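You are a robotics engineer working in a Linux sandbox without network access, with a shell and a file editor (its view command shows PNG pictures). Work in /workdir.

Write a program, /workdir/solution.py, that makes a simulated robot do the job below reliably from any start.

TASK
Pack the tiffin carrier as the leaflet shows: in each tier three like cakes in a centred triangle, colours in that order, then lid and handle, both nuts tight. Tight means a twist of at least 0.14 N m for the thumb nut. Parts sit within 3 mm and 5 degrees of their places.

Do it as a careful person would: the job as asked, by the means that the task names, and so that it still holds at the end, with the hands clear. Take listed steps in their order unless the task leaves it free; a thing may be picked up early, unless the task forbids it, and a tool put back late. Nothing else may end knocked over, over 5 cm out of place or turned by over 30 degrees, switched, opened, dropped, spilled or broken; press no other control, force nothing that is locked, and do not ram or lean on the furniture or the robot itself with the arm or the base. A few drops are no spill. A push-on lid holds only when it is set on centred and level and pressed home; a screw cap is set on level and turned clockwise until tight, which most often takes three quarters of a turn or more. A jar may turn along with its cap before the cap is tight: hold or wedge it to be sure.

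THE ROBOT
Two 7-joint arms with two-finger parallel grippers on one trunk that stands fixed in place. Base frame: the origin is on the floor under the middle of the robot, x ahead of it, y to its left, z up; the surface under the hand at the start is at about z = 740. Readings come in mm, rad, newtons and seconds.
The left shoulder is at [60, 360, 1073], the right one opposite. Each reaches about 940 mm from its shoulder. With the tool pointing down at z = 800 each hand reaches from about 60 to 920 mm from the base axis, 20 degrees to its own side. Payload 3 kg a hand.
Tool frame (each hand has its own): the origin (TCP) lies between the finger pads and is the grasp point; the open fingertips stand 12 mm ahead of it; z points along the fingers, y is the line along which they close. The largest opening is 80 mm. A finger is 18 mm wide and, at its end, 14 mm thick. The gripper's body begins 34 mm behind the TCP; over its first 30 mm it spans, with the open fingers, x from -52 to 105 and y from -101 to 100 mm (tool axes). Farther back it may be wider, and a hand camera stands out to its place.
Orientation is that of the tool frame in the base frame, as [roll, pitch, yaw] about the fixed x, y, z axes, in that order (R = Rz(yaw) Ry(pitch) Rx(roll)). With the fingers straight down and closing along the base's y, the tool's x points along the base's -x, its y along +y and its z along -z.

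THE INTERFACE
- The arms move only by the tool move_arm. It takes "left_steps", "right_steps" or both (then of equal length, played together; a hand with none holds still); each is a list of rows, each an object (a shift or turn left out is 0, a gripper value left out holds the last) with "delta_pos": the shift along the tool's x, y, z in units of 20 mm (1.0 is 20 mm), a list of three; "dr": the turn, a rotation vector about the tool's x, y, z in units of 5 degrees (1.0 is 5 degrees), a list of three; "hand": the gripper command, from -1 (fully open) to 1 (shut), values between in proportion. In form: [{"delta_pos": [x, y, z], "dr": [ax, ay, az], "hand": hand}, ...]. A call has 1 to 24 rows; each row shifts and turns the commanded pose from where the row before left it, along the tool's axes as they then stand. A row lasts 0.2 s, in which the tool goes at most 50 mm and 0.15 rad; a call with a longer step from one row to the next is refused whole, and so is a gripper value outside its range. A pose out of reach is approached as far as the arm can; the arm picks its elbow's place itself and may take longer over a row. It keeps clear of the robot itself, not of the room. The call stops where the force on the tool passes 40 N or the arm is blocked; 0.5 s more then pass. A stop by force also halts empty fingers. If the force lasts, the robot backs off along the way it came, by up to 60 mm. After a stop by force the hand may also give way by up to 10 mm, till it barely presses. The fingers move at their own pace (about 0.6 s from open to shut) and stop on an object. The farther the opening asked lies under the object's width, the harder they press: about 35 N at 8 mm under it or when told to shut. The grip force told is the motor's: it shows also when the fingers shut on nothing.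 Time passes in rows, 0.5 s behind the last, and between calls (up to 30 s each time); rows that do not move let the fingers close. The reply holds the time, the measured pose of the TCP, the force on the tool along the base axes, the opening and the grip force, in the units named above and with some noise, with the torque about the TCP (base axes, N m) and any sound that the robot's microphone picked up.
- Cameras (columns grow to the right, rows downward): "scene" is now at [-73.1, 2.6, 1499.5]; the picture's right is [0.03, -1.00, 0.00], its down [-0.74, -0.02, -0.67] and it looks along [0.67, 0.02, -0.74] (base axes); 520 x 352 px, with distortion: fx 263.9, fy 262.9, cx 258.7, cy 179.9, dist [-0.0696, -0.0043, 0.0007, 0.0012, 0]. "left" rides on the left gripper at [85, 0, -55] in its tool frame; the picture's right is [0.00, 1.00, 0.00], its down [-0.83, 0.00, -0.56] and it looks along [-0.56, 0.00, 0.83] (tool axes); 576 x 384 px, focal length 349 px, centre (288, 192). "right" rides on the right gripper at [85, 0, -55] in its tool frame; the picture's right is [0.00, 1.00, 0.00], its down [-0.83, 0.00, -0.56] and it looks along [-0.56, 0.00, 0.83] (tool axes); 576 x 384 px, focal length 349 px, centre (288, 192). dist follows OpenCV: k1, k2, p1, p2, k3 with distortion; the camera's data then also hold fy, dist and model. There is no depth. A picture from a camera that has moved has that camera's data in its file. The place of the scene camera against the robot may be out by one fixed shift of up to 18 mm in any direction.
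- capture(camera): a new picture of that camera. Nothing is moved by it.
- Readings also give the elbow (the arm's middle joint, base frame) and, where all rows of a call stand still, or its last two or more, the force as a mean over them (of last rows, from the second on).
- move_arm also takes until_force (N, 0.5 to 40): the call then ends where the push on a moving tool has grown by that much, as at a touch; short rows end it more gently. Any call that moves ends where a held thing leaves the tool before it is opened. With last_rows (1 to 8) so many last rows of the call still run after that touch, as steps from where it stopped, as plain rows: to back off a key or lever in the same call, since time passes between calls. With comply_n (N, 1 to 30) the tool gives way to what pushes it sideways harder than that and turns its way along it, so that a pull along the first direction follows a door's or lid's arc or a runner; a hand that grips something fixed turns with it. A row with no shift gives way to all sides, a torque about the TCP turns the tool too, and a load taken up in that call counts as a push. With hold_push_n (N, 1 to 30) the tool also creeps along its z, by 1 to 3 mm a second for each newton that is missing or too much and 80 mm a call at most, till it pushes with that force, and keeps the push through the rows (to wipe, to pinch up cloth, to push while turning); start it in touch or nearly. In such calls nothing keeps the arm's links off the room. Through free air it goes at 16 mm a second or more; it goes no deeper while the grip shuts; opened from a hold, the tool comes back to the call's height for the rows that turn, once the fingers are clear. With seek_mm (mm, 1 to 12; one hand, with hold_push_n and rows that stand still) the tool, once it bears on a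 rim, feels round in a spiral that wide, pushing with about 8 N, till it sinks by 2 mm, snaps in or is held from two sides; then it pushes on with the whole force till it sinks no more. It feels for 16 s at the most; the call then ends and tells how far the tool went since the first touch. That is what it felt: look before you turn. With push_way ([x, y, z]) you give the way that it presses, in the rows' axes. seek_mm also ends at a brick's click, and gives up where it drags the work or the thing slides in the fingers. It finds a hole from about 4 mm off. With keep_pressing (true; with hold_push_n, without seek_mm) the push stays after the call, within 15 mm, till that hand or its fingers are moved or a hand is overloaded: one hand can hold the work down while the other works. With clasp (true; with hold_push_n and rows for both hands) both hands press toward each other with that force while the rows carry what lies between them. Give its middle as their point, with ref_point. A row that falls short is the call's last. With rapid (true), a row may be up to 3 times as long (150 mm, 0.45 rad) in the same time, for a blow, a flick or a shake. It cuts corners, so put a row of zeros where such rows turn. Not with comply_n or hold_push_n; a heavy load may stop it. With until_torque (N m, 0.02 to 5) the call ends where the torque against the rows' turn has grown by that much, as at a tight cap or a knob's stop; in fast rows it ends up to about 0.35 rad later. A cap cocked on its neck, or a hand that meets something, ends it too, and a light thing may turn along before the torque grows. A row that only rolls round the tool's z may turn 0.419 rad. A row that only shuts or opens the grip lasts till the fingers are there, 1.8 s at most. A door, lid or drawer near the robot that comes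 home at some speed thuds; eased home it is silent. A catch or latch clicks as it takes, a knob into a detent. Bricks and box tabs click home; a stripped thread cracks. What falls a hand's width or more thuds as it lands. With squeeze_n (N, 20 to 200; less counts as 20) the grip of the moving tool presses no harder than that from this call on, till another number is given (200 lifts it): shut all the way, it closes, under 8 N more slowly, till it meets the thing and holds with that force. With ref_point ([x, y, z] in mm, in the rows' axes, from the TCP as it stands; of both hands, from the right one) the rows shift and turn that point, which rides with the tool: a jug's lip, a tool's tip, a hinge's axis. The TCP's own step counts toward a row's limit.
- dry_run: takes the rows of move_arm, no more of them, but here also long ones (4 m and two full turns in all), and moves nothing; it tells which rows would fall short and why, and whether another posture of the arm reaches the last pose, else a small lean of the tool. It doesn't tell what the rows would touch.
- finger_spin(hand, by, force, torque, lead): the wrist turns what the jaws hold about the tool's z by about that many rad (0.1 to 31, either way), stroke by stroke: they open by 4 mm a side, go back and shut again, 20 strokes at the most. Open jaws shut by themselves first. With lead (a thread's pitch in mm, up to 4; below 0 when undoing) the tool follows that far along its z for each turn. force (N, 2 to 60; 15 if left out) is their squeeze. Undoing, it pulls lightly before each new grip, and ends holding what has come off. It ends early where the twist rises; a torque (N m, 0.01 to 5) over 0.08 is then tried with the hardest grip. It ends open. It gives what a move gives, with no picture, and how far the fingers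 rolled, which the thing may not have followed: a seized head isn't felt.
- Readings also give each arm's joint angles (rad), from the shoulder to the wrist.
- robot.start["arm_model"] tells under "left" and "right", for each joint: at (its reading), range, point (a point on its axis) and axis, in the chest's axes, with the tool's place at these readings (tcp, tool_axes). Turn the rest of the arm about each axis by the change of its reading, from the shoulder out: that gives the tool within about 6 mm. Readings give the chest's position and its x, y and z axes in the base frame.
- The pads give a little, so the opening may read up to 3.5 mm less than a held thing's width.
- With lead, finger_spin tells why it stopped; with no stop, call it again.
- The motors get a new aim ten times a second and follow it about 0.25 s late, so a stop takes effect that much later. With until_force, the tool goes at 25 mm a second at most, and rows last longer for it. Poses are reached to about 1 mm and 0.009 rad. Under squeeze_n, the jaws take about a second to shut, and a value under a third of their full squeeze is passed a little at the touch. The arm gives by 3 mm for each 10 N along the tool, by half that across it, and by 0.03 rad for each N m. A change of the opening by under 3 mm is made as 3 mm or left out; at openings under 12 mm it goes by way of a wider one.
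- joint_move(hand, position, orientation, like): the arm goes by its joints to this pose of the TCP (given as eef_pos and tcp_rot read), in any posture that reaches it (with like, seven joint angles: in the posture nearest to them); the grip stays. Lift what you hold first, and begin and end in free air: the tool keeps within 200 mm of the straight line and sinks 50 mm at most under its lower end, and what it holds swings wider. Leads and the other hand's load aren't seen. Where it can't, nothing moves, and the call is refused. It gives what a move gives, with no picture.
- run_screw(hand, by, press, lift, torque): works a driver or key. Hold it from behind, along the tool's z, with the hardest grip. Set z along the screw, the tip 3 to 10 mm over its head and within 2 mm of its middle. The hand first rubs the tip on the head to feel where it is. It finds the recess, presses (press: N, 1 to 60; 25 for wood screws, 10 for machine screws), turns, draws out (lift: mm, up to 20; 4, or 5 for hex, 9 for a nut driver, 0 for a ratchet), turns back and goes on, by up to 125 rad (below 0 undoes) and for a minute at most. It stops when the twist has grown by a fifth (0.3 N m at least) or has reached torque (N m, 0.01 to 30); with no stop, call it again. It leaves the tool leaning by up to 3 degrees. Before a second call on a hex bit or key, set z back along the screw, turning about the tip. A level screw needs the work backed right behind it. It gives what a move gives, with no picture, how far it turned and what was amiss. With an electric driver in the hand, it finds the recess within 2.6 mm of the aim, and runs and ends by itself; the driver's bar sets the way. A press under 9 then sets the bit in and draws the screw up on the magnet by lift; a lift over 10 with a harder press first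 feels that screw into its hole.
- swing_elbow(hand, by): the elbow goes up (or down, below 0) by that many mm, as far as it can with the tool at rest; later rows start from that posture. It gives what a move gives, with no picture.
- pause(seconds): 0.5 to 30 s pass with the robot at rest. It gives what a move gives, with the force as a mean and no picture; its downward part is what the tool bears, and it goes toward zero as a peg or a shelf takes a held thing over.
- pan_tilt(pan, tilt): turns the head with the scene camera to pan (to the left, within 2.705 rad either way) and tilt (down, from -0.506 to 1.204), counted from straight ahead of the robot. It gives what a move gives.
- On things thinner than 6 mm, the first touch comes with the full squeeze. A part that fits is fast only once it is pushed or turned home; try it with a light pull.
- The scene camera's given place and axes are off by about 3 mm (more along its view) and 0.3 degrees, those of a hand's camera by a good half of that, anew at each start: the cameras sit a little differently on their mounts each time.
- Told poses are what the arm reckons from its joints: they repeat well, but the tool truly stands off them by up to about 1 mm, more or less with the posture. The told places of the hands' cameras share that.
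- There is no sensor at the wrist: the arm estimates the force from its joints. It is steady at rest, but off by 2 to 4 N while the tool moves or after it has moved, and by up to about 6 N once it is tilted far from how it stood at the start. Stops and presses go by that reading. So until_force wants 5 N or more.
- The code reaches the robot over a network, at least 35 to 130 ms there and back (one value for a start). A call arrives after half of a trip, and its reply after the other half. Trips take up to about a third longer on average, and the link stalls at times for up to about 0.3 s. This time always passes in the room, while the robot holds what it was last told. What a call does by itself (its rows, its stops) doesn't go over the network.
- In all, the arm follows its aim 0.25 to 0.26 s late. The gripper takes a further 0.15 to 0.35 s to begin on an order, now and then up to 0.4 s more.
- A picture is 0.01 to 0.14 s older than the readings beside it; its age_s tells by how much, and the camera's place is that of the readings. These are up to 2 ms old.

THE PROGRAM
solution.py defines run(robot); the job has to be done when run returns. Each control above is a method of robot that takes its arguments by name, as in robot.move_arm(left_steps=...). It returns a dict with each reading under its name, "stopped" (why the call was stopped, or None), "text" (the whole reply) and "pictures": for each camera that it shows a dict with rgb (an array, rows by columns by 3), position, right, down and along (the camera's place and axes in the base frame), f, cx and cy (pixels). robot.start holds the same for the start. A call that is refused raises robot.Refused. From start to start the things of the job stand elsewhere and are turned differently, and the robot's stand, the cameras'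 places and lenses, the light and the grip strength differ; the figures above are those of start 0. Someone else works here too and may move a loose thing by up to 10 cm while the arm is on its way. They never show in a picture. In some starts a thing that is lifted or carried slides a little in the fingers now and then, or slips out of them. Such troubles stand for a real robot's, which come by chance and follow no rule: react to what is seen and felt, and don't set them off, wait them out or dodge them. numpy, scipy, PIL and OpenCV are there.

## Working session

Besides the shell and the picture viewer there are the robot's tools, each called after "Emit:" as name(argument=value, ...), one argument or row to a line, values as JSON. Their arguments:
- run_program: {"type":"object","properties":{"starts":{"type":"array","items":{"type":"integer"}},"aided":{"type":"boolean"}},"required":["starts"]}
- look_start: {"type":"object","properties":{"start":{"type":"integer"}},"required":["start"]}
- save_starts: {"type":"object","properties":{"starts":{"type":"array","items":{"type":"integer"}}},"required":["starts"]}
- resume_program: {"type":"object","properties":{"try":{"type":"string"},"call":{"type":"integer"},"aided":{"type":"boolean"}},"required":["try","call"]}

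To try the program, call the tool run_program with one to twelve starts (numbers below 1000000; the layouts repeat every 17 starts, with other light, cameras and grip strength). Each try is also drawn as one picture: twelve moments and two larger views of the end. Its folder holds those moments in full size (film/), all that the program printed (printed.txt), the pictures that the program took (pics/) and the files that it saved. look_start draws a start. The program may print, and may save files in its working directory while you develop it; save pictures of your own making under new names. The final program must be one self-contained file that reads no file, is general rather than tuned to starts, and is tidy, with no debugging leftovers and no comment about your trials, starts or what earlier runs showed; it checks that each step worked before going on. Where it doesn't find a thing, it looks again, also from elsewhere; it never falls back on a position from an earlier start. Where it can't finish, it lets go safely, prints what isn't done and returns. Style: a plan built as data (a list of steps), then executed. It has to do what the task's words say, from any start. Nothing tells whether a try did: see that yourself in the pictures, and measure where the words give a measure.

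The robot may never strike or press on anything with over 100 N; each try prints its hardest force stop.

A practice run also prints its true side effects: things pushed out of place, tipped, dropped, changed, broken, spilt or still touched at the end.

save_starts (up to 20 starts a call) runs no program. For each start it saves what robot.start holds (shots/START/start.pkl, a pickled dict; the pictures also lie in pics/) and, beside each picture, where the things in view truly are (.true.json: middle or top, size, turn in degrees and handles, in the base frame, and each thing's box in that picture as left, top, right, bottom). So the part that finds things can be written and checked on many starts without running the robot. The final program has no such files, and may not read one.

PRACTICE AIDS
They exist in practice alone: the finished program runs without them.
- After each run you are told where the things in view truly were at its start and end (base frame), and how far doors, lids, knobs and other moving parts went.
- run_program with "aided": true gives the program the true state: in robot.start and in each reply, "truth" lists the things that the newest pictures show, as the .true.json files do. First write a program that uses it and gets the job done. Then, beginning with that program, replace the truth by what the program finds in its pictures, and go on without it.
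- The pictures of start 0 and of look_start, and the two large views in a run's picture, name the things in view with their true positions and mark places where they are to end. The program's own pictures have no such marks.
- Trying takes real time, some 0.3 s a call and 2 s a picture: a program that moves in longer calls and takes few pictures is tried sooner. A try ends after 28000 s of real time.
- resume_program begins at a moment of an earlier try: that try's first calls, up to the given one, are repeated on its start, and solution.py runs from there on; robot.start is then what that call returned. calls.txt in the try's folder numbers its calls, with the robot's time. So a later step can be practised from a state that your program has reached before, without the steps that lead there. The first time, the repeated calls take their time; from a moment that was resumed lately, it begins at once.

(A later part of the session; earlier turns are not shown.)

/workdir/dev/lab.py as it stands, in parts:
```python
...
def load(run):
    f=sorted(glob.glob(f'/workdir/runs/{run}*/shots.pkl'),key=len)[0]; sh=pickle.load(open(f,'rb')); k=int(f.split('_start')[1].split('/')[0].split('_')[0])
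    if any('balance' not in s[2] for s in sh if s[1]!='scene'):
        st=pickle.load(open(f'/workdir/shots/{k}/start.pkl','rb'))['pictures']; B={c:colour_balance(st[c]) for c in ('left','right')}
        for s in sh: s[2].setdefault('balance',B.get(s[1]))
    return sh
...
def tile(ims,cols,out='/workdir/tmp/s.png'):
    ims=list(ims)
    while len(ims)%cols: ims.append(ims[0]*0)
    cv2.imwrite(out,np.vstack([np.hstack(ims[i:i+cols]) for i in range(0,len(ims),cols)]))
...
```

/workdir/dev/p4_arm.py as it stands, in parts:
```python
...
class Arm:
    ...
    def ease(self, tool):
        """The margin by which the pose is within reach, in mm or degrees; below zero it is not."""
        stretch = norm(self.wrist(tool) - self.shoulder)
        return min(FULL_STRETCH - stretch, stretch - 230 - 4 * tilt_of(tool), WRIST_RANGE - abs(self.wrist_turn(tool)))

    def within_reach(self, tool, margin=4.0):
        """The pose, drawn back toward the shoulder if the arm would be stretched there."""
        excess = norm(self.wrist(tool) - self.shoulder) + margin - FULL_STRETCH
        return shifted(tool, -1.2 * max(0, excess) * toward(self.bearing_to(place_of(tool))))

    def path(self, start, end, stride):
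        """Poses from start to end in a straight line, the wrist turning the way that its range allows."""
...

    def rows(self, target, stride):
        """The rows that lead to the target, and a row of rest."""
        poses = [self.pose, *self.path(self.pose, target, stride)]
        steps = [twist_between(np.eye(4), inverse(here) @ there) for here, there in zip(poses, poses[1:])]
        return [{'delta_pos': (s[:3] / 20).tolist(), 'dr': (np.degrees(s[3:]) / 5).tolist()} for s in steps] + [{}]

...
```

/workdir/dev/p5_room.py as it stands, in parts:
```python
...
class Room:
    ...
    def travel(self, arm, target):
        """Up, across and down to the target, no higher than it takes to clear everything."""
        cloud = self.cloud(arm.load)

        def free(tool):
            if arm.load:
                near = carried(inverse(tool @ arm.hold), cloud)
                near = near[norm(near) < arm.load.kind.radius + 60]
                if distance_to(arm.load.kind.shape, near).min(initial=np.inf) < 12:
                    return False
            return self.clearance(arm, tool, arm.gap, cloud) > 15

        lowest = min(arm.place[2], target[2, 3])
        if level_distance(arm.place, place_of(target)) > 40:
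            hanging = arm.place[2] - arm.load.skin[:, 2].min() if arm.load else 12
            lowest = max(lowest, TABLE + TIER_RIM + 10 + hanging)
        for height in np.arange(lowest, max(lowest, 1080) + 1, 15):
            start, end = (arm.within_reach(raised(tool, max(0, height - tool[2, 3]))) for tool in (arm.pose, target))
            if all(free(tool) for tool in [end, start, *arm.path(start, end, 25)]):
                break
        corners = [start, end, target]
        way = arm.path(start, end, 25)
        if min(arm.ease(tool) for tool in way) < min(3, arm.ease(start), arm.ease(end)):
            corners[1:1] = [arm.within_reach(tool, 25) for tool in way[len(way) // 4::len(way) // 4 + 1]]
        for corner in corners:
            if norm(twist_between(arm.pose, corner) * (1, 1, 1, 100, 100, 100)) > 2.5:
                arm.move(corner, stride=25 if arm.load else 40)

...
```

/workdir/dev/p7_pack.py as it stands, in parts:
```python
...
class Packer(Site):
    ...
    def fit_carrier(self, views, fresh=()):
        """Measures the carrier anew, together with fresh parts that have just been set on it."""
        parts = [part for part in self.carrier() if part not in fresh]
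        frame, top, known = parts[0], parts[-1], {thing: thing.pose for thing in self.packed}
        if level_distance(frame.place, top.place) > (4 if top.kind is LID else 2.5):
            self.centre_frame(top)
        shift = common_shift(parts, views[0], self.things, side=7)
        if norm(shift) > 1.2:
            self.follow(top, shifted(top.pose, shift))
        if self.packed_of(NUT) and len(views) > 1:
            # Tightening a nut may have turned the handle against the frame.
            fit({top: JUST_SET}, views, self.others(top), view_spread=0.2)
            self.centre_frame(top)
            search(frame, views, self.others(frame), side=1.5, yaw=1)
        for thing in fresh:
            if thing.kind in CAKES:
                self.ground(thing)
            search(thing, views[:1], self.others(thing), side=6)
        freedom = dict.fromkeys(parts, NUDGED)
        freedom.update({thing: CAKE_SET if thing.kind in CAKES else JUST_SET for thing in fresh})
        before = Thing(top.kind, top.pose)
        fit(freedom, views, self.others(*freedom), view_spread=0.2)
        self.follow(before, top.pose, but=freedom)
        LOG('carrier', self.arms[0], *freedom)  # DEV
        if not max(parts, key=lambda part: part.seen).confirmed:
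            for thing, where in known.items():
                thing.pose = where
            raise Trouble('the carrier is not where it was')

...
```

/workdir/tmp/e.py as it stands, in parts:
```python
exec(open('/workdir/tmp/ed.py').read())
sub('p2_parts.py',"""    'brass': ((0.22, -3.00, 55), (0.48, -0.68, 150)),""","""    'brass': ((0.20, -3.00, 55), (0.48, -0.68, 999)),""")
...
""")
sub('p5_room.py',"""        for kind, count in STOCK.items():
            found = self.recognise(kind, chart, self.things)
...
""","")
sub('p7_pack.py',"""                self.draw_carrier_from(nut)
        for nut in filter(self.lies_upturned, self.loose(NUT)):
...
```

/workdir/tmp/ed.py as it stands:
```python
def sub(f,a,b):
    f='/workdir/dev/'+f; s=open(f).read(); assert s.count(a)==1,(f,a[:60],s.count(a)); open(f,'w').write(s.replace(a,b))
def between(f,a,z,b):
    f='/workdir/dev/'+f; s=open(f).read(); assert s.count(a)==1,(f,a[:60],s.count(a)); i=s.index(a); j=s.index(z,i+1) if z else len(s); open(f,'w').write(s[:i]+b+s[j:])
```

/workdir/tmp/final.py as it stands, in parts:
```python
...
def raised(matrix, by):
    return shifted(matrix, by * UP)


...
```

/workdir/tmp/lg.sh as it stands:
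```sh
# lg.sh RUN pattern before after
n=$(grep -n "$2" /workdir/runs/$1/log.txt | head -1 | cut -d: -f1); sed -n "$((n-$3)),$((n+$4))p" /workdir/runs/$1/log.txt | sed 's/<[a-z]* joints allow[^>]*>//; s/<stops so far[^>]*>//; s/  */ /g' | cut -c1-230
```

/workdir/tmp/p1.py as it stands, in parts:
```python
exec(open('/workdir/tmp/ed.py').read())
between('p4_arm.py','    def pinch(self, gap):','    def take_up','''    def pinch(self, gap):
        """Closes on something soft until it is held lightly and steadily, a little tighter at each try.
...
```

```bash
cd /workdir; cat > tmp/e200.py <<'EOF'
exec(open('/workdir/tmp/ed.py').read())
sub('p5_room.py', '''        for height in np.arange(lowest, max(lowest, 1080) + 1, 15):
            start, end = (arm.within_reach(raised(tool, max(0, height - tool[2, 3]))) for tool in (arm.pose, target))
            if all(free(tool) for tool in [end, start, *arm.path(start, end, 25)]):
                break
        corners = [start, end, target]
        way = arm.path(start, end, 25)
        if min(arm.ease(tool) for tool in way) < min(3, arm.ease(start), arm.ease(end)):
            corners[1:1] = [arm.within_reach(tool, 25) for tool in way[len(way) // 4::len(way) // 4 + 1]]
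        for corner in corners:
''', '''        for height in np.arange(lowest, max(lowest, 1080) + 1, 15):
            corners = arm.route(*(raised(tool, max(0, height - tool[2, 3])) for tool in (arm.pose, target)))
            between = (tool for leg in zip(corners, corners[1:]) for tool in arm.path(*leg, 25))
            if all(map(free, itertools.chain(corners, between))):
                break
        for corner in [*corners, target]:
''')
sub('p4_arm.py', '''    def rows(self, target, stride):
''', '''    def route(self, start, end):
        """The corners of a way from start to end, bent toward the shoulder where the arm would be stretched."""
        start, end = self.within_reach(start), self.within_reach(end)
        way = self.path(start, end, 25)
        if min(map(self.ease, way)) >= min(3, self.ease(start), self.ease(end)):
            return [start, end]
        return [start, *(self.within_reach(tool, 25) for tool in way[len(way) // 4::len(way) // 4 + 1]), end]

    def rows(self, target, stride):
''')
EOF
python3 tmp/e200.py; cat dev/mkresume.py dev/resume.py dev/build.sh; grep -n " 14[34][0-9]\.\| 145[0-9]\." runs/090_start328/calls.txt | cut -c1-150 | head -30; cat dev/sim.py | head -90
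```

```text
"""python3 dev/mkresume.py RUN SHOT FIRST_STEP LAST_STEP [recover]: wrapper that restores the believed state."""
exec(open('/workdir/dev/lab.py').read())
sh=load(sys.argv[1]); i=int(sys.argv[2]); r=sh[i][2]
H=room_at(sh[0]); H.read_survey([view(s) for s in sh[:8]])
last={s[1]:s[2] for s in sh[:i+1]}
things=[(n,np.round(p,4).tolist(),bool(k)) for n,p,k,h in r['things']]
open('/workdir/dev/resume.py','w').write(f'''

def run(robot):
    robot.start.setdefault('chest position', [0, 0, 1073])
    robot.start['pictures'] = {{c: robot.capture(camera=c)['pictures'][c] for c in ('left', 'right')}}
    H = Packer(robot); ROOM.append(H)
    K = {{k.name: k for k in STOCK}}
    for n, p, k in {things}:
        H.things.append(Thing(K[n], np.array(p)))
        if k: H.packed.append(H.things[-1])
    H.table_top = np.float32({H.table_top.tolist()})
    for arm, m, b in zip(H.arms, {[last[c]['mount'].tolist() for c in ('left','right')]}, {[last[c]['balance'].tolist() for c in ('left','right')]}):
        arm.mount, arm.balance = np.array(m), np.array(b)
    if H.packed: H.site = Thing(CARRIER, H.packed[0].pose)
    try:
        if {len(sys.argv)>5}: print(carry_out(H, Step('recover', Packer.recover)))
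        for step in PLAN[{sys.argv[3]}:{sys.argv[4]}] + [LAST_STEP]:
            ok = carry_out(H, step); print(step.name, ok)
            if not ok: break
    finally: save()
''')


def run(robot):
    robot.start.setdefault('chest position', [0, 0, 1073])
    robot.start['pictures'] = {c: robot.capture(camera=c)['pictures'][c] for c in ('left', 'right')}
    H = Packer(robot); ROOM.append(H)
    K = {k.name: k for k in STOCK}
    for n, p, k in [('frame', [[-0.0411, 0.9992, 0.0017, 681.5172], [-0.9992, -0.0411, -0.0003, 28.3537], [-0.0002, -0.0017, 1.0, 740.2351], [0.0, 0.0, 0.0, 1.0]], True), ('green tier', [[-0.0507, 0.9987, -0.0019, 683.706], [-0.9987, -0.0507, -0.0009, 26.1303], [-0.001, 0.0019, 1.0, 747.6121], [0.0, 0.0, 0.0, 1.0]], True), ('red cake', [[-0.0513, 0.9987, 0.0, 708.9396], [-0.9987, -0.0513, 0.0, 24.8376], [0.0, 0.0, 1.0, 756.2179], [0.0, 0.0, 0.0, 1.0]], True), ('red cake', [[-0.0503, 0.9987, 0.0, 672.3882], [-0.9987, -0.0503, 0.0, 48.4259], [0.0, 0.0, 1.0, 756.2178], [0.0, 0.0, 0.0, 1.0]], True), ('red cake', [[-0.0511, 0.9987, -0.0001, 669.6897], [-0.9987, -0.0511, -0.0, 4.9171], [0.0, 0.0001, 1.0, 756.2182], [0.0, 0.0, 0.0, 1.0]], True), ('pink tier', [[-0.0538, 0.9985, -0.0021, 684.1277], [-0.9985, -0.0538, -0.0005, 26.7097], [-0.0006, 0.002, 1.0, 790.0394], [0.0, 0.0, 0.0, 1.0]], True), ('green cake', [[-0.0535, 0.9986, 0.0002, 710.5858], [-0.9986, -0.0535, 0.0, 25.4369], [0.0, -0.0002, 1.0, 798.1446], [0.0, 0.0, 0.0, 1.0]], True), ('green cake', [[-0.0533, 0.9986, -0.0002, 672.907], [-0.9986, -0.0533, 0.0001, 48.902], [0.0001, 0.0002, 1.0, 798.1439], [0.0, 0.0, 0.0, 1.0]], True), ('green cake', [[-0.0542, 0.9985, -0.0001, 669.9108], [-0.9985, -0.0542, -0.0, 4.3702], [0.0, 0.0001, 1.0, 798.1423], [0.0, 0.0, 0.0, 1.0]], True), ('cream tier', [[-0.063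, 0.998, -0.002, 682.8496], [-0.998, -0.063, 0.0009, 26.2512], [0.0008, 0.002, 1.0, 832.2126], [0.0, 0.0, 0.0, 1.0]], True), ('yellow cake', [[-0.0636, 0.998, 0.0003, 709.1853], [-0.998, -0.0636, 0.0001, 24.9681], [0.0001, -0.0003, 1.0, 840.387], [0.0, 0.0, 0.0, 1.0]], True), ('yellow cake', [[-0.063, 0.998, -0.0, 671.609], [-0.998, -0.063, 0.0004, 49.1456], [0.0004, 0.0, 1.0, 840.3862], [0.0, 0.0, 0.0, 1.0]], True), ('yellow cake', [[-0.0637, 0.9979, 0.0, 668.4678], [-0.9979, -0.0637, 0.0, 5.0164], [0.0001, 0.0, 1.0, 840.3853], [0.0, 0.0, 0.0, 1.0]], True), ('lid', [[-0.0678, 0.9977, -0.0013, 683.1518], [-0.9976, -0.0678, -0.0045, 29.3313], [-0.0046, 0.001, 1.0, 873.6435], [0.0, 0.0, 0.0, 1.0]], True), ('handle', [[-0.0448, 0.999, -0.0056, 683.4985], [-0.999, -0.0448, -0.0027, 26.5996], [-0.0029, 0.0055, 1.0, 903.1952], [0.0, 0.0, 0.0, 1.0]], True), ('thumb nut', [[-0.0268, 0.9997, 0.0028, 685.077], [-0.9997, -0.0268, -0.0016, 103.65], [-0.0015, -0.0028, 1.0, 909.4596], [0.0, 0.0, 0.0, 1.0]], True), ('tray', [[1.0, 0.0, 0.0, 526.0], [0.0, 1.0, 0.0, -184.0], [0.0, 0.0, 1.0, 740.0], [0.0, 0.0, 0.0, 1.0]], False), ('leaflet', [[0.9994, 0.0349, 0.0, 840.0], [-0.0349, 0.9994, -0.0, 14.0], [-0.0, 0.0, 1.0, 740.0], [0.0, 0.0, 0.0, 1.0]], False), ('thumb nut', [[0.7687, 0.6396, 0.0, 580.7704], [-0.6396, 0.7687, -0.0, 220.5184], [-0.0, 0.0, 1.0, 740.0], [0.0, 0.0, 0.0, 1.0]], False)]:
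        H.things.append(Thing(K[n], np.array(p)))
        if k: H.packed.append(H.things[-1])
    H.table_top = np.float32([[[796.0, -544.0]], [[954.0, -542.0]], [[1082.0, -540.0]], [[1084.0, -538.0]], [[1084.0, -320.0]], [[1080.0, 652.0]], [[966.0, 744.0]], [[556.0, 746.0]], [[478.0, 746.0]], [[396.0, 744.0]], [[394.0, 742.0]], [[394.0, 684.0]], [[396.0, -332.0]], [[398.0, -542.0]], [[422.0, -544.0]]])
    for arm, m, b in zip(H.arms, [[0.5954220105627683, -1.0293840954608744, -3.457428895071171, 0.00300601041974753, 0.000964344784729688, -0.0036294085020476103], [-1.6575620312314443, 1.2818889096465498, 1.822211769942225, 0.000351279878866209, 0.00023236636375016477, -0.0030622011494031353]], [[1.101598348413721, 1.039407293770082, 1.0538233268101858], [1.0678637908013822, 0.9804893905535735, 0.9848466633251521]]):
        arm.mount, arm.balance = np.array(m), np.array(b)
    if H.packed: H.site = Thing(CARRIER, H.packed[0].pose)
    try:
        if True: print(carry_out(H, Step('recover', Packer.recover)))
        for step in PLAN[12:13] + [LAST_STEP]:
            ok = carry_out(H, step); print(step.name, ok)
            if not ok: break
    finally: save()
#!/bin/sh
cd /workdir; cat dev/p[0-9]_*.py dev/rec.py dev/$1 > solution.py; python3 -m py_compile solution.py
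706:706 1433.2 s move_arm
707:707 1434.2 s move_arm
708:708 1434.2 s capture
709:709 1438.8 s move_arm
710:710 1441.6 s move_arm
711:711 1443.0 s move_arm
712:712 1443.0 s capture
713:713 1448.7 s move_arm
714:714 1450.0 s move_arm
715:715 1450.1 s capture
716:716 1454.7 s move_arm
717:717 1456.7 s move_arm
718:718 1458.7 s move_arm
exec(open('/workdir/dev/lab.py').read())
import time
class Bot:
    class Refused(Exception): pass
    def __init__(s,state):
        s.start={'chest position':[0,0,1073],'pictures':{c:{'rgb':np.zeros((8,8,3),np.uint8),'f':349,'cx':288,'cy':192,'right':[0,1,0],'down':[1,0,0],'along':[0,0,-1],'position':[500,0,1000]} for c in ('left','right')},**state}
        s.start['pictures']={c:{'rgb':np.zeros((8,8,3),np.uint8),'f':349,'cx':288,'cy':192,'right':[0,1,0],'down':[1,0,0],'along':[0,0,-1],'position':[500,0,1000]} for c in ('left','right')}
        s.r=dict(s.start); s.r['time']=0; s.H=None; s.worst=(99,''); s.events=[]
        for c,y in (('left',520),('right',-520)): s.set(c,tool_pose((450,y,1110))); s.r[c+'_finger_gap']=80; s.r[c+'_grip_force']=0; s.r[c+'_joint angles']=[0]*7
        s.start=dict(s.r)
    def set(s,c,p): s.r[c+'_eef_pos']=place_of(p); s.r[c+'_tcp_rot']=Rotation.from_matrix(p[:3,:3]).as_euler('xyz')
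    def pause(s,seconds): s.r['time']+=seconds+.5; return dict(s.r,stopped=None)
    def move_arm(s,**a):
        c='left' if 'left_steps' in a else 'right'; arm=s.H.arms[c=='right']; p=arm.pose; rows=a[c+'_steps']; assert len(rows)<=24
        cloud=s.H.cloud(arm.load,s.H.target) if s.check else None
        for r in rows:
            if 'hand' in r:
                g=40-40*r['hand']; t=s.H.target
                if t and norm(t.place-arm.place)<80 and g<sum(GRIPS[t.kind].held)/2+.1: s.r[c+'_finger_gap']=sum(GRIPS[t.kind].held)/2; s.r[c+'_grip_force']=2
                else: s.r[c+'_finger_gap']=g; s.r[c+'_grip_force']=0
                s.r['time']+=.5
            if 'dr' in r:
                d=np.array(r['delta_pos'])*20; w=np.radians(np.array(r['dr'])*5); assert norm(d)<50 and norm(w)<.15,(d,w)
                p=p@nudged(np.eye(4),np.r_[d,w])
                if arm.ease(p)<-4: s.set(c,p); return dict(s.r,stopped='out of reach %.0f at %s turn %.0f'%(arm.ease(p),place_of(p),arm.wrist_turn(p)))
                if s.check:
                    k=s.H.clearance(arm,p,s.r[c+'_finger_gap'],cloud,10)
                    if k<s.worst[0]: s.worst=(round(k,1),s.H.doing,place_of(p))
            s.r['time']+=.3 if 'until_force' in a else .2
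        s.r['time']+=.6; s.set(c,p); return dict(s.r,stopped=None)
Arm.look=lambda self:None
Arm.press=lambda self,target,force,stride=3:(self.move(target if target[2,3]>self.place[2]-15.5 and False else target,stride),False)[1]
class Sim(Packer):
    target=None; doing=''
    def locate(s,arm,thing):
        s.target=None; s.look_at(arm,thing.place+10*UP,190+1.2*thing.kind.radius,30*arm.sign,-26); s.target=thing; s.doing=thing.kind.name
    def hover(s,way,thing,view): s.travel(way.arm,raised(way.tool,50)); way.arm.set_gap(way.gap); return True
    def fit_carrier(s,views,fresh=()):
        for t in fresh: t.support,t.seen=1,100
    def sight_load(s,arm): return None,0
    def thread(s,arm,over_seat): arm.move(over_seat(176 if arm.load.kind is NUT else 170 if arm.load.kind is HANDLE else 140),8)
    def sight_nut(s,arm,nut,tool):
        s.target=nut; s.doing='spin'
        for turn in (STROKE,0): s.travel(arm,raised(tool@pose(yaw=turn),45))
        return 1
    def screw_down(s,arm,nut,grasp,turns): arm.set_gap(36); arm.move(grasp()@pose(yaw=STROKE)); arm.move(grasp())
    def lower(s,arm,goal): arm.move(goal@inverse(arm.hold),8)
    def calibrate(s,arm,thing):
        for aside,lean in ((80,-12),(0,15),(0,-25),(-90,-12),(-175,-12)): s.look_at(arm,thing.place+thing.kind.height/3*UP,270,aside*arm.sign,lean)
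        arm.mount=arm.mount+1e-6
    def find_moved(s,view,*i): return []
    def examine(s,nut): pass
    def slide_frame(s,d,lanes):
        p=s.one(FRAME).pose.copy(); super().slide_frame(d,lanes); effort(p,d.aim)>1 and s.robot.events.append('SLIDE%s%+d'%(place_of(d.aim)[:2].astype(int),round(wrap(yaw_of(d.aim)-yaw_of(p)))))
    def set_aside(s,thing,*a,**k):
        p=thing.place; super().set_aside(thing,*a,**k); s.robot.events.append('%s%s>%s'%(thing.kind.name.replace(' ','_'),p[:2].astype(int),thing.place[:2].astype(int)))
def make(k,check=True,jiggle=None):
    things,top,state=pickle.load(open(f'/workdir/tmp/layout{k}.pkl','rb'))
    b=Bot(state); b.check=check; H=Sim(b); H.robot=b; b.H=H; H.table_top=top
    H.things=[Thing(KINDS[n],p) for n,p in things]
    for t in H.things:
        if t.kind in CAKES: H.ground(t)
    return H

def random_layout(seed):
    """Parts drawn from the known layouts, relative to the table, with noise."""
    g=np.random.default_rng(seed); L=[pickle.load(open(f'/workdir/tmp/layout{k}.pkl','rb')) for k in range(17)]
    def origin(l): t=l[1].reshape(-1,2); return vec(t[:,0].min(),(t[:,1].min()+t[:,1].max())/2,0)
    k=int(g.integers(17)); H=make(k,False); o=origin(L[k]); H.things=[t for t in H.things if t.kind in (TRAY,LEAFLET)]
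    for kind,count in STOCK.items():
        for n in range(count if kind.edges else 0):
            for attempt in range(500):
                l=L[g.integers(17)]; c=[p for nm,p in l[0] if nm==kind.name or kind in CAKES and 'cake' in nm]; p=c[g.integers(len(c))]
                q=place_of(p)-origin(l)+o+vec(*g.normal(0,15+attempt/5,2),0); q[2]=TABLE
                t=Thing(kind,pose(q,yaw_of(p)+g.normal(0,8))); reach=min(level_distance(q,a.shoulder) for a in H.arms)
                if reach>(882 if kind in (*CAKES,NUT) else 820 if kind in TIERS else 770) or H.inside_table(q)<(0 if kind in CAKES else kind.radius*.6): continue
                foot=cKDTree(t.skin[:,:2])
                if all(foot.query(u.skin[:,:2])[0].min()>(22 if u.kind is not TRAY else 6) for u in H.things if not (u.kind is TRAY and kind in CAKES)): break
            else: raise Exception('no place')
            H.ground(t); H.things.append(t)
    return H
```

```bash
cd /workdir; grep -n -A4 "def confirmed" dev/p2_parts.py; grep -B4 -A4 TROUBLE runs/088_start317/notes.txt | cut -c1-200; python3 dev/mkresume.py 090_start328 144 12 13 && sh dev/build.sh resume.py; cat tmp/sim3.sh; cat tmp/show3.sh; nproc
```

```text
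257:    def confirmed(self):
258-        return self.seen >= 20 and self.support > CONVINCING.get(self.kind, 0.6)
259-
260-    def distance(self, points):
261-        return distance_to(self.kind.shape, carried(inverse(self.pose), points))
        thumb nut [ 630.97 -114.76  935.66] yaw 37.3 in hand [-2.76  0.29 16.63] tilt 1.9 sup 0.95/61
[151] 1651s l carrier gap 33.1 grip 0.0 Fz -1.1 frame [635.99 -38.67 739.42] yaw -93.7  tilt 0.2 sup 0.55/85
        lid [637.35 -38.33 874.68] yaw -92.3  tilt 0.0 sup 0.94/76
        handle [636.95 -39.3  903.71] yaw -92.2  tilt 0.9 sup 0.91/81
TROUBLE 1650.7 the carrier is not where it was
[163] 1708s l carrier gap 79.9 grip 0.1 Fz -0.7 frame [637.09 -37.82 739.44] yaw -93.6  tilt 0.2 sup 0.66/65
        lid [636.89 -38.67 874.6 ] yaw -92.1  tilt 0.1 sup 0.90/257
        handle [636.59 -39.23 904.01] yaw -92.3  tilt 1.5 sup 0.97/449
[164] 1714s l upturned? gap 79.9 grip 0.1 Fz -0.1 thumb nut [ 720.41 -279.55  740.21] yaw -0.0  tilt 0.0 sup 1.00/76
export OMP_NUM_THREADS=1 OPENBLAS_NUM_THREADS=1; cd /workdir; (python3 tmp/t83.py "list($1)[::2]" > tmp/$2a.txt 2>&1 &  python3 tmp/t83.py "list($1)[1::2]" > tmp/$2b.txt 2>&1; wait)
cat /workdir/tmp/$1a.txt /workdir/tmp/$1b.txt | sed "s/np.float64//g; s/  */ /g; s/\[ /[/g; s/there is no way to fetch the/NOWAY/g; s/_tier/T/g; s/_cake/C/g; s/thumb_//g" | cut -c1-${2:-300}
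2
```

```bash
cd /workdir; cat > tmp/e201.py <<'EOF'
exec(open('/workdir/tmp/ed.py').read())
sub('p7_pack.py', "max(parts, key=lambda part: part.seen).confirmed", "max(parts, key=lambda part: part.seen * part.support).confirmed")
EOF
python3 tmp/e201.py; sh dev/build.sh resume.py; (sh tmp/sim3.sh "[(k,0) for k in range(17)]" m2 > /dev/null 2>&1 &)
```

```text
(no output)
```

Emit:
resume_program(
  try="090_start328",
  call=708,
)

```text
start 328: the program ran to its end; ended at 1814 s after 117 calls; force stops 0; side effects: none; picture: runs/091_start328/film.png
truly, at the start (base frame, mm): tiffin frame middle [653.0, 120.0, 830.0], turned 180.0 degrees; tiffin tier middle [726.0, 321.0, 763.0], turned -86.0 degrees; ang ku cake middle [667.0, -325.0, 751.0], turned 134.0 degrees; ang ku cake middle [448.0, 138.0, 751.0], turned -92.0 degrees; ang ku cake middle [447.0, 30.0, 751.0], turned -4.0 degrees; tiffin tier middle [829.0, -245.0, 763.0], turned -66.0 degrees; pandan cup cake middle [530.0, -311.0, 757.0], turned 79.0 degrees; pandan cup cake middle [466.0, -322.0, 757.0], turned 115.0 degrees; pandan cup cake middle [554.0, -185.0, 757.0], turned 33.0 degrees; tiffin tier middle [606.0, 537.0, 763.0], turned -172.0 degrees; apam cake middle [648.0, -403.0, 753.0], turned 129.0 degrees; apam cake middle [410.0, -140.0, 753.0], turned -100.0 degrees; apam cake middle [571.0, -26.0, 759.0], turned -141.0 degrees; tiffin lid middle [534.0, 345.0, 755.0], turned -70.0 degrees; tiffin handle middle [517.0, 118.0, 762.0], turned -91.0 degrees; thumb nut middle [766.0, 497.0, 747.0], turned -115.0 degrees
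truly, at the end (base frame, mm): tiffin frame middle [643.0, 48.0, 830.0], turned -146.0 degrees; tiffin tier middle [644.0, 48.0, 771.0], turned 34.0 degrees; tiffin tier middle [644.0, 48.0, 813.0], turned -146.0 degrees; tiffin tier middle [644.0, 47.0, 855.0], turned -145.0 degrees; tiffin lid middle [645.0, 46.0, 889.0], turned -58.0 degrees; tiffin handle middle [642.0, 46.0, 926.0], turned -145.0 degrees; thumb nut middle [578.0, 3.0, 917.0], turned -44.0 degrees; thumb nut middle [708.0, 93.0, 917.0], turned 132.0 degrees
second thumb nut True
hands clear True
```

```bash
cd /workdir; cut -c1-200 runs/091_start328/notes.txt | grep -v "^        None" | grep -v " 1.99$"; sed 's/<[a-z]* joints allow[^>]*>//; s/<stops so far[^>]*>//; s/  */ /g' runs/091_start328/log.txt | cut -c1-150 | head -24
```

```text
[-1] 1434s l staging gap 39.8 grip 0.0 Fz 1.9 thumb nut [769.68  -5.59 740.  ] yaw 0.0  tilt 0.0 sup 0.00/0
[2] 1465s l under gap 43.7 grip 0.1 Fz 3.6 thumb nut [772.5   -5.89 740.  ] yaw 0.0 in hand [-35.38   0.21  57.49] tilt 0.0 sup 0.00/0
        thumb nut [772.23  -6.2  740.12] yaw 0.0 in hand [-35.65   0.2   57.16] tilt 0.0 sup 1.00/76
[2] 1470s l taken gap 25.4 grip 32.3 Fz 1.9 thumb nut [772.31  -6.01 740.  ] yaw 0.0 in hand [-7.65  0.33 16.61] tilt 0.0 sup 0.00/0
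        55.43
[4] 1497s l carrier gap 79.6 grip 0.1 Fz 2.4 frame [630.19  99.78 740.05] yaw -3.0  tilt 0.0 sup 0.63/66
        lid [630.12 101.58 874.45] yaw -0.6  tilt 0.0 sup 0.96/279
        handle [630.61 100.67 903.6 ] yaw -2.3  tilt 0.3 sup 0.95/444
[6] 1507s l under gap 43.6 grip 0.2 Fz 3.3 thumb nut [681.2  320.11 740.  ] yaw -0.0 in hand [-0.61 -0.1  65.8 ] tilt 0.0 sup 0.00/0
        thumb nut [681.16 320.43 740.33] yaw 0.0 in hand [-0.35  0.08 65.47] tilt 0.0 sup 1.00/76
[6] 1514s l taken gap 25.0 grip 32.1 Fz 2.8 thumb nut [681.15 320.29 740.  ] yaw 0.0 in hand [ 0.32  0.12 15.9 ] tilt 0.0 sup 0.00/0
        3.75
[7] 1522s l sight gap 25.0 grip 31.9 Fz 3.1 thumb nut [709.31  95.77 937.6 ] yaw -2.9 in hand [ 0.32  0.12 15.9 ] tilt 0.2 sup 0.00/0
        thumb nut [709.85  96.01 937.59] yaw -2.9 in hand [ 0.18  0.69 15.91] tilt 0.3 sup 0.98/64
        thumb nut [711.89  93.19 935.52] yaw -2.9 in hand [-3.28  0.63 17.99] tilt 1.8 sup 0.97/63
[7] 1522s l carrier gap 25.0 grip 31.9 Fz 3.1 frame [631.56 100.09 740.23] yaw -2.8  tilt 0.1 sup 0.76/56
        lid [630.12 101.47 874.43] yaw -0.6 in hand [ 52.62 -59.68  79.01] tilt 0.0 sup 0.69/35
        handle [631.13 100.17 903.29] yaw -2.0 in hand [ 50.89 -59.7   50.15] tilt 0.2 sup 0.99/137
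[7] 1524s l aligned gap 25.0 grip 32.8 Fz 2.5 [-0.2   0.08 -0.46  0.2   0.02  0.05]
[8] 1526s l sight gap 24.8 grip 32.4 Fz 3.9 thumb nut [710.47  96.28 915.99] yaw -2.9 in hand [ 0.18  0.69 15.91] tilt 0.2 sup 0.00/0
        thumb nut [710.96  96.12 915.84] yaw -2.9 in hand [-0.24  0.99 16.06] tilt 0.3 sup 0.98/64
        thumb nut [713.27  92.79 913.45] yaw -2.8 in hand [-4.26  0.85 18.48] tilt 2.0 sup 0.97/62
[8] 1526s l engaged gap 24.8 grip 32.4 Fz 3.9 True
        thumb nut [710.96  96.12 915.84] yaw -2.9 in hand [-0.24  0.99 16.06] tilt 0.3 sup 0.00/0
[8] 1526s l seated gap 24.8 grip 32.4 Fz 3.9 [ 79.34   0.06 175.68]
[10] 1535s l nut gap 43.9 grip 0.0 Fz 1.7 thumb nut [709.72  94.71 915.95] yaw -2.8 in hand [ 1.95 -0.14 61.15] tilt 0.3 sup 0.97/147
        handle [645.14  48.62 903.45] yaw 36.7 in hand [77.17 25.22 73.41] tilt 0.3 sup 0.90/167
[10] 1780s l stroke gap 40.7 grip 0.0 Fz 3.9 1.40
        the twist at the wrist rose to the torque asked for
[10] 1797s l stroke gap 39.6 grip 0.0 Fz 1.5 0.02
        the twist at the wrist rose to the torque asked for
[12] 1810s l nut gap 39.6 grip 0.2 Fz 2.5 thumb nut [708.97  93.21 909.98] yaw -2.8 in hand [ 2.33  0.1  60.52] tilt 0.2 sup 0.95/145
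        handle [644.02  46.45 903.16] yaw 35.2 in hand [78.38 25.   67.43] tilt 0.6 sup 0.90/186
[-1] 1439.1 l move_arm n2 -> [552.4 102.9 985.6] h 56.2 t 0.2 F [-0.5 -0.9 1. ] M [0.18 0.09 0.04] gap 39.8 grip 0.0 
[-1] 1441.9 l move_arm n11 -> [ 598.9 325.3 1017.6] h -3.9 t 9.9 F [-0.9 -1.9 2.3] M [ 0.17 -0.05 0.12] gap 39.8 grip 0.1 
[-1] 1443.4 l move_arm n2 [80.0] -> [ 598.9 325.2 1017.6] h -3.9 t 9.9 F [-1.3 -1.9 2.3] M [ 0.18 -0.09 0.12] gap 79.7 grip 0.0 
[0] 1449.1 l move_arm n11 -> [744.3 0.4 956.4] h -12.1 t 2.1 F [-2. -1.1 2. ] M [ 0.29 -0.26 0.16] gap 79.7 grip 0.0 
[0] 1450.5 l move_arm n4 -> [743.6 0.3 865.7] h -12.1 t 2.2 F [-0.3 -2. 1.5] M [ 0.11 -0.03 0.27] gap 79.7 grip 0.0 
[1] 1454.7 l move_arm n3 -> [743.5 -0.1 913.2] h -12.1 t 2.2 F [-1.7 -1.7 0.7] M [ 0.26 -0.22 -0.03] gap 79.7 grip 0.1 
[1] 1456.6 l move_arm n7 -> [700.3 25.3 913.1] h -46.2 t 11.2 F [-0.7 -2.1 1.9] M [ 0.22 -0.17 -0.07] gap 79.7 grip 0.2 
[1] 1458.6 l move_arm n7 -> [690.6 30.7 913.5] h -79.4 t 21.4 F [ 0.9 -1.5 2.7] M [ 0.21 -0.06 0.24] gap 79.7 grip 0.0 
[1] 1460.6 l move_arm n7 -> [729. 13.1 912.6] h -113.0 t 30.3 F [-2.5 -2. 1.5] M [ 0.25 -0.15 0.04] gap 79.7 grip 0.1 
[1] 1461.9 l move_arm n4 -> [769.7 -9.2 913.3] h -129.9 t 35.2 F [-1.9 -1.3 2.5] M [-0.01 -0.02 0.19] gap 79.7 grip 0.0 
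[1] 1463.3 l move_arm n4 -> [769.9 -8.5 807.4] h -129.8 t 34.8 F [-2.2 -2.3 3.4] M [ 0.2 -0.01 0.23] gap 79.7 grip 0.0 
[1] 1464.7 l move_arm n2 [44.0] -> [769.8 -8.5 807.4] h -129.8 t 34.8 F [-1.9 -2.3 3.6] M [0.19 0.03 0.24] gap 43.7 grip 0.1 
[2] 1466.2 l move_arm n4 -> [770.3 -9.1 786.1] h -130.3 t 35.1 F [-0.8 -1.5 3.4] M [ 0.07 -0.05 0.35] gap 43.7 grip 0.0 
[2] 1469.0 l move_arm n11 {'until_force': 8} -> [770.3 -8.5 758.5] h -129.8 t 35.1 F [-0.3 -1.7 4. ] M [0.17 0.17 0.3 ] gap 43.7 grip 0.1 
[2] 1470.5 l move_arm n2 [0.0] -> [770. -8.3 758. ] h -129.8 t 34.9 F [-1. -1.7 1.9] M [ 0.3 -0.01 0.3 ] gap 25.4 grip 32.3 
[2] 1471.9 l move_arm n4 -> [770.5 -8.5 783.8] h -129.8 t 34.8 F [-0.7 -1.5 1.9] M [ 0.13 -0.02 0.37] gap 25.4 grip 31.9 
[2] 1474.2 l move_arm n8 -> [769.7 -8.7 949.7] h -129.8 t 34.8 F [-1.1 -2.1 0.8] M [ 0.32 -0.18 0.24] gap 25.4 grip 32.2 
[2] 1478.5 l move_arm n19 -> [683.6 319.2 950.8] h 0.2 t 34.7 F [-1.3 -2.2 2. ] M [ 0.06 -0.13 0.18] gap 25.4 grip 32.5 
[2] 1480.7 l move_arm n8 -> [682.9 319.9 782.2] h 0.0 t 34.7 F [-1.3 -2.9 4.1] M [ 0.24 -0.25 0.09] gap 25.4 grip 32.2 
[2] 1482.3 l move_arm n5 {'until_force': 10} -> [683.6 319.7 766.5] h 0.6 t 35.0 F [-3.2 -0.8 1.2] M [ 0.08 -0.21 0.17] gap 25.4 grip 32.4 
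[2] 1483.2 l move_arm n2 -> [683.6 319.7 766.2] h -0.0 t 35.0 F [-1.8 -1.1 2.7] M [ 0.18 -0.26 0.23] gap 25.4 grip 32.1 
[2] 1485.5 l move_arm n12 {'until_force': 6} -> [683.7 319.9 758. ] h -0.0 t 35.0 F [-2.7 -0.6 3.5] M [-0.11 -0.37 0.23] gap 25.4 grip 31.7 stopped in
[2] 1486.9 l move_arm n2 [33.0] -> [682.8 319.7 757.9] h -0.1 t 35.0 F [-1.8 -2. 4. ] M [ 0.13 -0.49 0.12] gap 33.5 grip 0.1 
[2] 1488.5 l move_arm n5 -> [682.5 319.7 803. ] h -0.1 t 35.0 F [-1. -0.8 2.4] M [-0.11 -0.22 0.15] gap 33.5 grip 0.1 
```

```bash
cd /workdir; sed 's/<[a-z]* joints allow[^>]*>//; s/<stops so far[^>]*>//; s/  */ /g' runs/091_start328/log.txt | cut -c1-210 | sed -n 38,64p; ls runs/091_start328 runs/091_start328/pics | head -40; cat tmp/t133.py
```

```text
[6] 1520.5 l move_arm n11 -> [709.2 95. 977.8] h -53.1 t 0.5 F [-0.9 -1.3 0.8] M [ 0.2 -0.07 0.03] gap 25.0 grip 32.2 
[6] 1521.5 l move_arm n2 -> [709.4 95.5 953.5] h -53.1 t 0.2 F [-2. -0.5 3.1] M [ 0.06 -0.15 0.03] gap 25.0 grip 31.9 
[7] 1522.9 l move_arm n3 -> [709.1 95.7 943.7] h -53.1 t 0.2 F [-1.5 -0.7 2.5] M [ 0.12 -0.07 0.06] gap 25.0 grip 32.1 
[7] 1523.9 l move_arm n2 -> [710.2 95.7 943.6] h -53.1 t 0.7 F [-1.4 -0.9 2.5] M [0.23 0.06 0.13] gap 25.0 grip 32.8 
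[7] 1526.0 l move_arm n10 {'until_force': 6} -> [710. 95.9 931.9] h -53.1 t 0.7 F [-2.5 -1.1 3.9] M [ 0.23 -0.24 0.05] gap 24.8 grip 32.4 stopped in row 8 (left hand): the force on the tool changed by as much a
[8] 1527.3 l move_arm n2 [33.0] -> [710.8 95.6 932.1] h -53.1 t 0.7 F [-0.4 0.2 1.3] M [0.13 0.11 0.19] gap 32.9 grip 0.0 
[8] 1528.9 l move_arm n5 -> [710.4 95.5 976.7] h -53.1 t 0.7 F [-1.4 -0.1 1.6] M [ 0.16 -0.02 0.11] gap 32.9 grip 0.0 
[8] 1530.1 l move_arm n2 [44.0] -> [710.5 95.5 976.6] h -53.1 t 0.7 F [-1.5 -0.2 1.4] M [ 0.18 -0.03 0.11] gap 43.9 grip 0.0 
[8] 1531.1 l move_arm n2 -> [710.4 96.4 976.9] h -59.8 t 0.1 F [-1.8 -2.3 1.8] M [ 0.3 -0.15 0.14] gap 43.9 grip 0.1 
[9] 1535.1 l move_arm n17 -> [710.5 96.4 977.1] h 54.1 t 0.2 F [-0.6 -0.7 1.7] M [ 0.11 -0.1 0.07] gap 43.9 grip 0.0 
[10] 1536.9 l move_arm n5 -> [709.2 94.2 945.9] h 54.0 t 0.4 F [-1.9 -1.5 3.9] M [ 0.19 -0.01 0. ] gap 43.9 grip 0.1 
[10] 1538.6 l move_arm n6 {'until_force': 8} -> [709.3 95.1 931.9] h 54.5 t 0.2 F [-1.5 -1.7 3.8] M [ 0.47 -0.16 0.02] gap 43.9 grip 0.0 
[10] 1539.6 l move_arm n2 -> [710.3 95. 930.8] h 53.9 t 0.2 F [-1.6 -2.2 3. ] M [ 0.4 -0.13 0.05] gap 43.9 grip 0.0 
[10] 1540.6 l move_arm n2 -> [709.6 95. 931.9] h 54.0 t 0.4 F [-1.1 -0.7 1.8] M [ 0.04 -0.16 0.17] gap 43.9 grip 0.1 
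[10] 1541.5 l move_arm n2 -> [709.9 93.8 931.5] h 54.3 t 0.3 F [-2.6 -0.4 2.2] M [ 0.19 -0.2 0.24] gap 43.9 grip 0.1 
[10] 1542.6 l move_arm n2 -> [709.7 94.7 931.2] h 54.3 t 0.4 F [-0.5 -0.6 2.6] M [ 0.2 -0.13 0.03] gap 43.9 grip 0.0 
[10] 1543.5 l move_arm n2 -> [709.6 94.8 931.2] h 54.3 t 0.3 F [-0.6 -1.6 2. ] M [ 0.31 -0.05 0. ] gap 43.9 grip 0.0 
[10] 1544.5 l move_arm n2 -> [709.7 94.7 931.4] h 54.3 t 0.3 F [-0.4 -1.2 2.9] M [ 0.21 -0.07 0. ] gap 43.9 grip 0.2 
[10] 1552.9 l finger_spin n0 {'hand': 'left', 'by': 1.9896753472735358, 'lead': 1.0, 'torque': 0.2} -> [709.4 93.6 931.2] h -59.9 t 0.1 F [-1.6 -0.9 1.5] M [ 0.1 -0.1 0.18] gap 39.4 grip 0.1 <fingers rolled: 1.
[10] 1556.9 l move_arm n17 -> [709.6 95.2 931.6] h 54.3 t 0.1 F [-1.5 -1.6 1.4] M [ 0.17 -0.1 0.03] gap 39.4 grip 0.1 
[10] 1564.9 l finger_spin n0 {'hand': 'left', 'by': 1.9896753472735358, 'lead': 1.0, 'torque': 0.2} -> [709.5 93.5 931.2] h -60.0 t 0.1 F [ 0.1 -0.4 3.5] M [-0.04 -0.02 0.19] gap 39.1 grip 0.0 <fingers rolled: 
[10] 1568.9 l move_arm n17 -> [709.5 95.1 931.6] h 54.3 t 0.3 F [-1.2 0.5 2.6] M [0.05 0.02 0.11] gap 39.1 grip 0.1 
[10] 1577.0 l finger_spin n0 {'hand': 'left', 'by': 1.9896753472735358, 'lead': 1.0, 'torque': 0.2} -> [709.9 93.9 931.1] h -59.7 t 0.1 F [-0.7 0.1 2.4] M [0.01 0. 0.23] gap 40.5 grip 0.0 <fingers rolled: 1.99>
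[10] 1580.9 l move_arm n17 -> [709.2 94.4 930.7] h 54.4 t 0.2 F [-1.9 -0.4 2.6] M [ 0.25 -0.12 0.24] gap 40.5 grip 0.1 
[10] 1589.1 l finger_spin n0 {'hand': 'left', 'by': 1.9896753472735358, 'lead': 1.0, 'torque': 0.2} -> [709.5 94.1 930.5] h -59.6 t 0.2 F [-0.8 -1.4 3. ] M [ 0.21 -0.02 -0.06] gap 41.0 grip 0.1 <fingers rolled:
[10] 1593.1 l move_arm n17 -> [709.4 94.3 930.3] h 54.1 t 0.4 F [-1.7 -0.9 2. ] M [ 0. -0.27 -0.08] gap 41.0 grip 0.1 
[10] 1601.1 l finger_spin n0 {'hand': 'left', 'by': 1.9896753472735358, 'lead': 1.0, 'torque': 0.2} -> [709.4 94.2 930.5] h -59.9 t 0.1 F [-0.6 -0.7 2.8] M [0.2 0.01 0.12] gap 41.0 grip 0.1 <fingers rolled: 1.9
runs/091_start328:
calls.txt
film
film.png
log.txt
notes.txt
pics
printed.txt
shots.pkl
solution.py

runs/091_start328/pics:
767_left.json
767_left.png
768_left.json
768_left.png
769_right.json
769_right.png
774_left.json
774_left.png
777_left.json
777_left.png
785_left.json
785_left.png
801_left.json
801_left.png
803_left.json
803_left.png
805_left.json
805_left.png
808_left.json
808_left.png
818_left.json
818_left.png
822_left.json
822_left.png
827_left.json
827_left.png
829_left.json
829_left.png
exec(open('/workdir/dev/lab.py').read())
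sh=load(sys.argv[1]); ims=[]; p=vec(*eval(sys.argv[3]))[None]
for i in eval(sys.argv[2]):
    v=view(sh[i])
    if v.shows(p)[0]:
        u=v.project(p)[0]; im=np.clip(v.rgb[...,::-1],0,255).astype(np.uint8); z=300/45*norm(p[0]-v.eye)/349
        M=np.array([[z,0,150-z*u[0]],[0,z,150-z*u[1]]]); c=cv2.warpAffine(im,M,(300,300),flags=cv2.INTER_CUBIC)[::-1,::-1].copy()
        cv2.putText(c,str(i),(5,25),0,.8,(0,255,255),2); ims.append(c)
tile(ims,min(5,len(ims)))
```

```bash
cd /workdir; cat > tmp/t141.py <<'EOF'
exec(open('/workdir/dev/lab.py').read())
sh=load(sys.argv[1]); ims=[]
for i in eval(sys.argv[2]):
    c=np.ascontiguousarray(sh[i][2]['pictures'][sh[i][1]]['rgb'][::-1,::-1,::-1]); cv2.putText(c,str(i),(5,25),0,.8,(0,255,255),2); ims.append(c)
tile(ims,min(3,len(ims)))
EOF
python3 tmp/t141.py 091_start328 "[7,8,9,10,11,12]"; sed 's/<[a-z]* joints allow[^>]*>//; s/<stops so far[^>]*>//; s/  */ /g' runs/091_start328/log.txt | cut -c1-330 | grep -n "finger_spin" | cut -c90-330
```

```text
torque': 0.2} -> [709.4 93.6 931.2] h -59.9 t 0.1 F [-1.6 -0.9 1.5] M [ 0.1 -0.1 0.18] gap 39.4 grip 0.1 <fingers rolled: 1.99> <strokes: 2>
torque': 0.2} -> [709.5 93.5 931.2] h -60.0 t 0.1 F [ 0.1 -0.4 3.5] M [-0.04 -0.02 0.19] gap 39.1 grip 0.0 <fingers rolled: 1.99> <strokes: 2>
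torque': 0.2} -> [709.9 93.9 931.1] h -59.7 t 0.1 F [-0.7 0.1 2.4] M [0.01 0. 0.23] gap 40.5 grip 0.0 <fingers rolled: 1.99> <strokes: 2>
torque': 0.2} -> [709.5 94.1 930.5] h -59.6 t 0.2 F [-0.8 -1.4 3. ] M [ 0.21 -0.02 -0.06] gap 41.0 grip 0.1 <fingers rolled: 1.99> <strokes: 2>
torque': 0.2} -> [709.4 94.2 930.5] h -59.9 t 0.1 F [-0.6 -0.7 2.8] M [0.2 0.01 0.12] gap 41.0 grip 0.1 <fingers rolled: 1.99> <strokes: 2>
torque': 0.2} -> [709.5 94. 930.2] h -59.9 t 0.3 F [-0.3 -1.6 1.5] M [ 0.12 0.06 -0.02] gap 40.9 grip 0.1 <fingers rolled: 1.99> <strokes: 2>
torque': 0.2} -> [709.5 94.1 929.8] h -59.7 t 0.1 F [-2. -0.3 3.2] M [ 0.16 -0.1 -0.08] gap 39.2 grip 0.0 <fingers rolled: 1.99> <strokes: 2>
torque': 0.2} -> [709.3 94.5 930. ] h -59.8 t 0.1 F [-1.5 -0.2 1.3] M [ 0.14 -0.1 0. ] gap 39.1 grip 0.1 <fingers rolled: 1.99> <strokes: 2>
torque': 0.2} -> [710. 94.2 927.7] h -60.0 t 0.3 F [-0.1 0.3 3.4] M [-0.09 0. 0.01] gap 40.7 grip 0.1 <fingers rolled: 1.99> <strokes: 2>
torque': 0.2} -> [709.6 94.7 928.9] h -59.7 t 0.3 F [-1.3 -1. 2.4] M [ 0.11 -0.16 0.06] gap 41.0 grip 0.1 <fingers rolled: 1.99> <strokes: 2>
torque': 0.2} -> [709.6 94.7 928.9] h -59.8 t 0.0 F [-0.3 -1.2 2. ] M [ 0.03 -0.14 0.09] gap 41.0 grip 0.1 <fingers rolled: 1.99> <strokes: 2>
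torque': 0.2} -> [709.7 95.1 927.2] h -60.0 t 0.0 F [ 0.8 -0.4 2. ] M [ 0.06 -0.05 0.15] gap 40.5 grip 0.0 <fingers rolled: 1.99> <strokes: 2>
torque': 0.2} -> [709.6 94.6 926.2] h -59.7 t 0.2 F [ 0.1 -0.6 2.7] M [ 0.23 -0.05 0.08] gap 39.1 grip 0.1 <fingers rolled: 1.99> <strokes: 2>
torque': 0.2} -> [709.8 94.1 927.3] h -59.8 t 0.0 F [0.1 0.1 2.9] M [-0.05 -0.11 0.06] gap 40.0 grip 0.0 <fingers rolled: 1.99> <strokes: 2>
torque': 0.2} -> [709.9 94.6 927.8] h -59.9 t 0.1 F [-1.6 -0.7 2.1] M [ 0.08 -0.11 0.16] gap 40.0 grip 0.1 <fingers rolled: 1.99> <strokes: 2>
torque': 0.2} -> [710.1 94.8 926. ] h -59.6 t 0.5 F [0.4 0.2 3. ] M [-0.02 -0.07 0.04] gap 40.1 grip 0.0 <fingers rolled: 1.99> <strokes: 2>
torque': 0.2} -> [709.7 94.8 926.1] h -60.0 t 0.3 F [0. 0.6 3. ] M [ 0.11 -0.15 0.15] gap 40.7 grip 0.1 <fingers rolled: 1.99> <strokes: 2>
torque': 0.2} -> [709.9 94. 925.7] h -59.9 t 0.2 F [0.5 1.3 2.3] M [0.06 0.06 0.04] gap 40.7 grip 0.1 <fingers rolled: 1.99> <strokes: 2>
torque': 0.2} -> [709.5 93.3 925.8] h -49.3 t 0.1 F [1.2 1.2 3.9] M [-0.03 0.02 0.03] gap 40.7 grip 0.0 the twist at the wrist rose to the torque asked for <fingers rolled: 1.396> <strokes: 3>
torque': 0.2} -> [709.5 95. 926.1] h 52.7 t 0.2 F [-2. -1. 1.5] M [ 0.28 -0.29 -0.02] gap 39.6 grip 0.0 the twist at the wrist rose to the torque asked for <fingers rolled: 0.017> <strokes: 2>
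```

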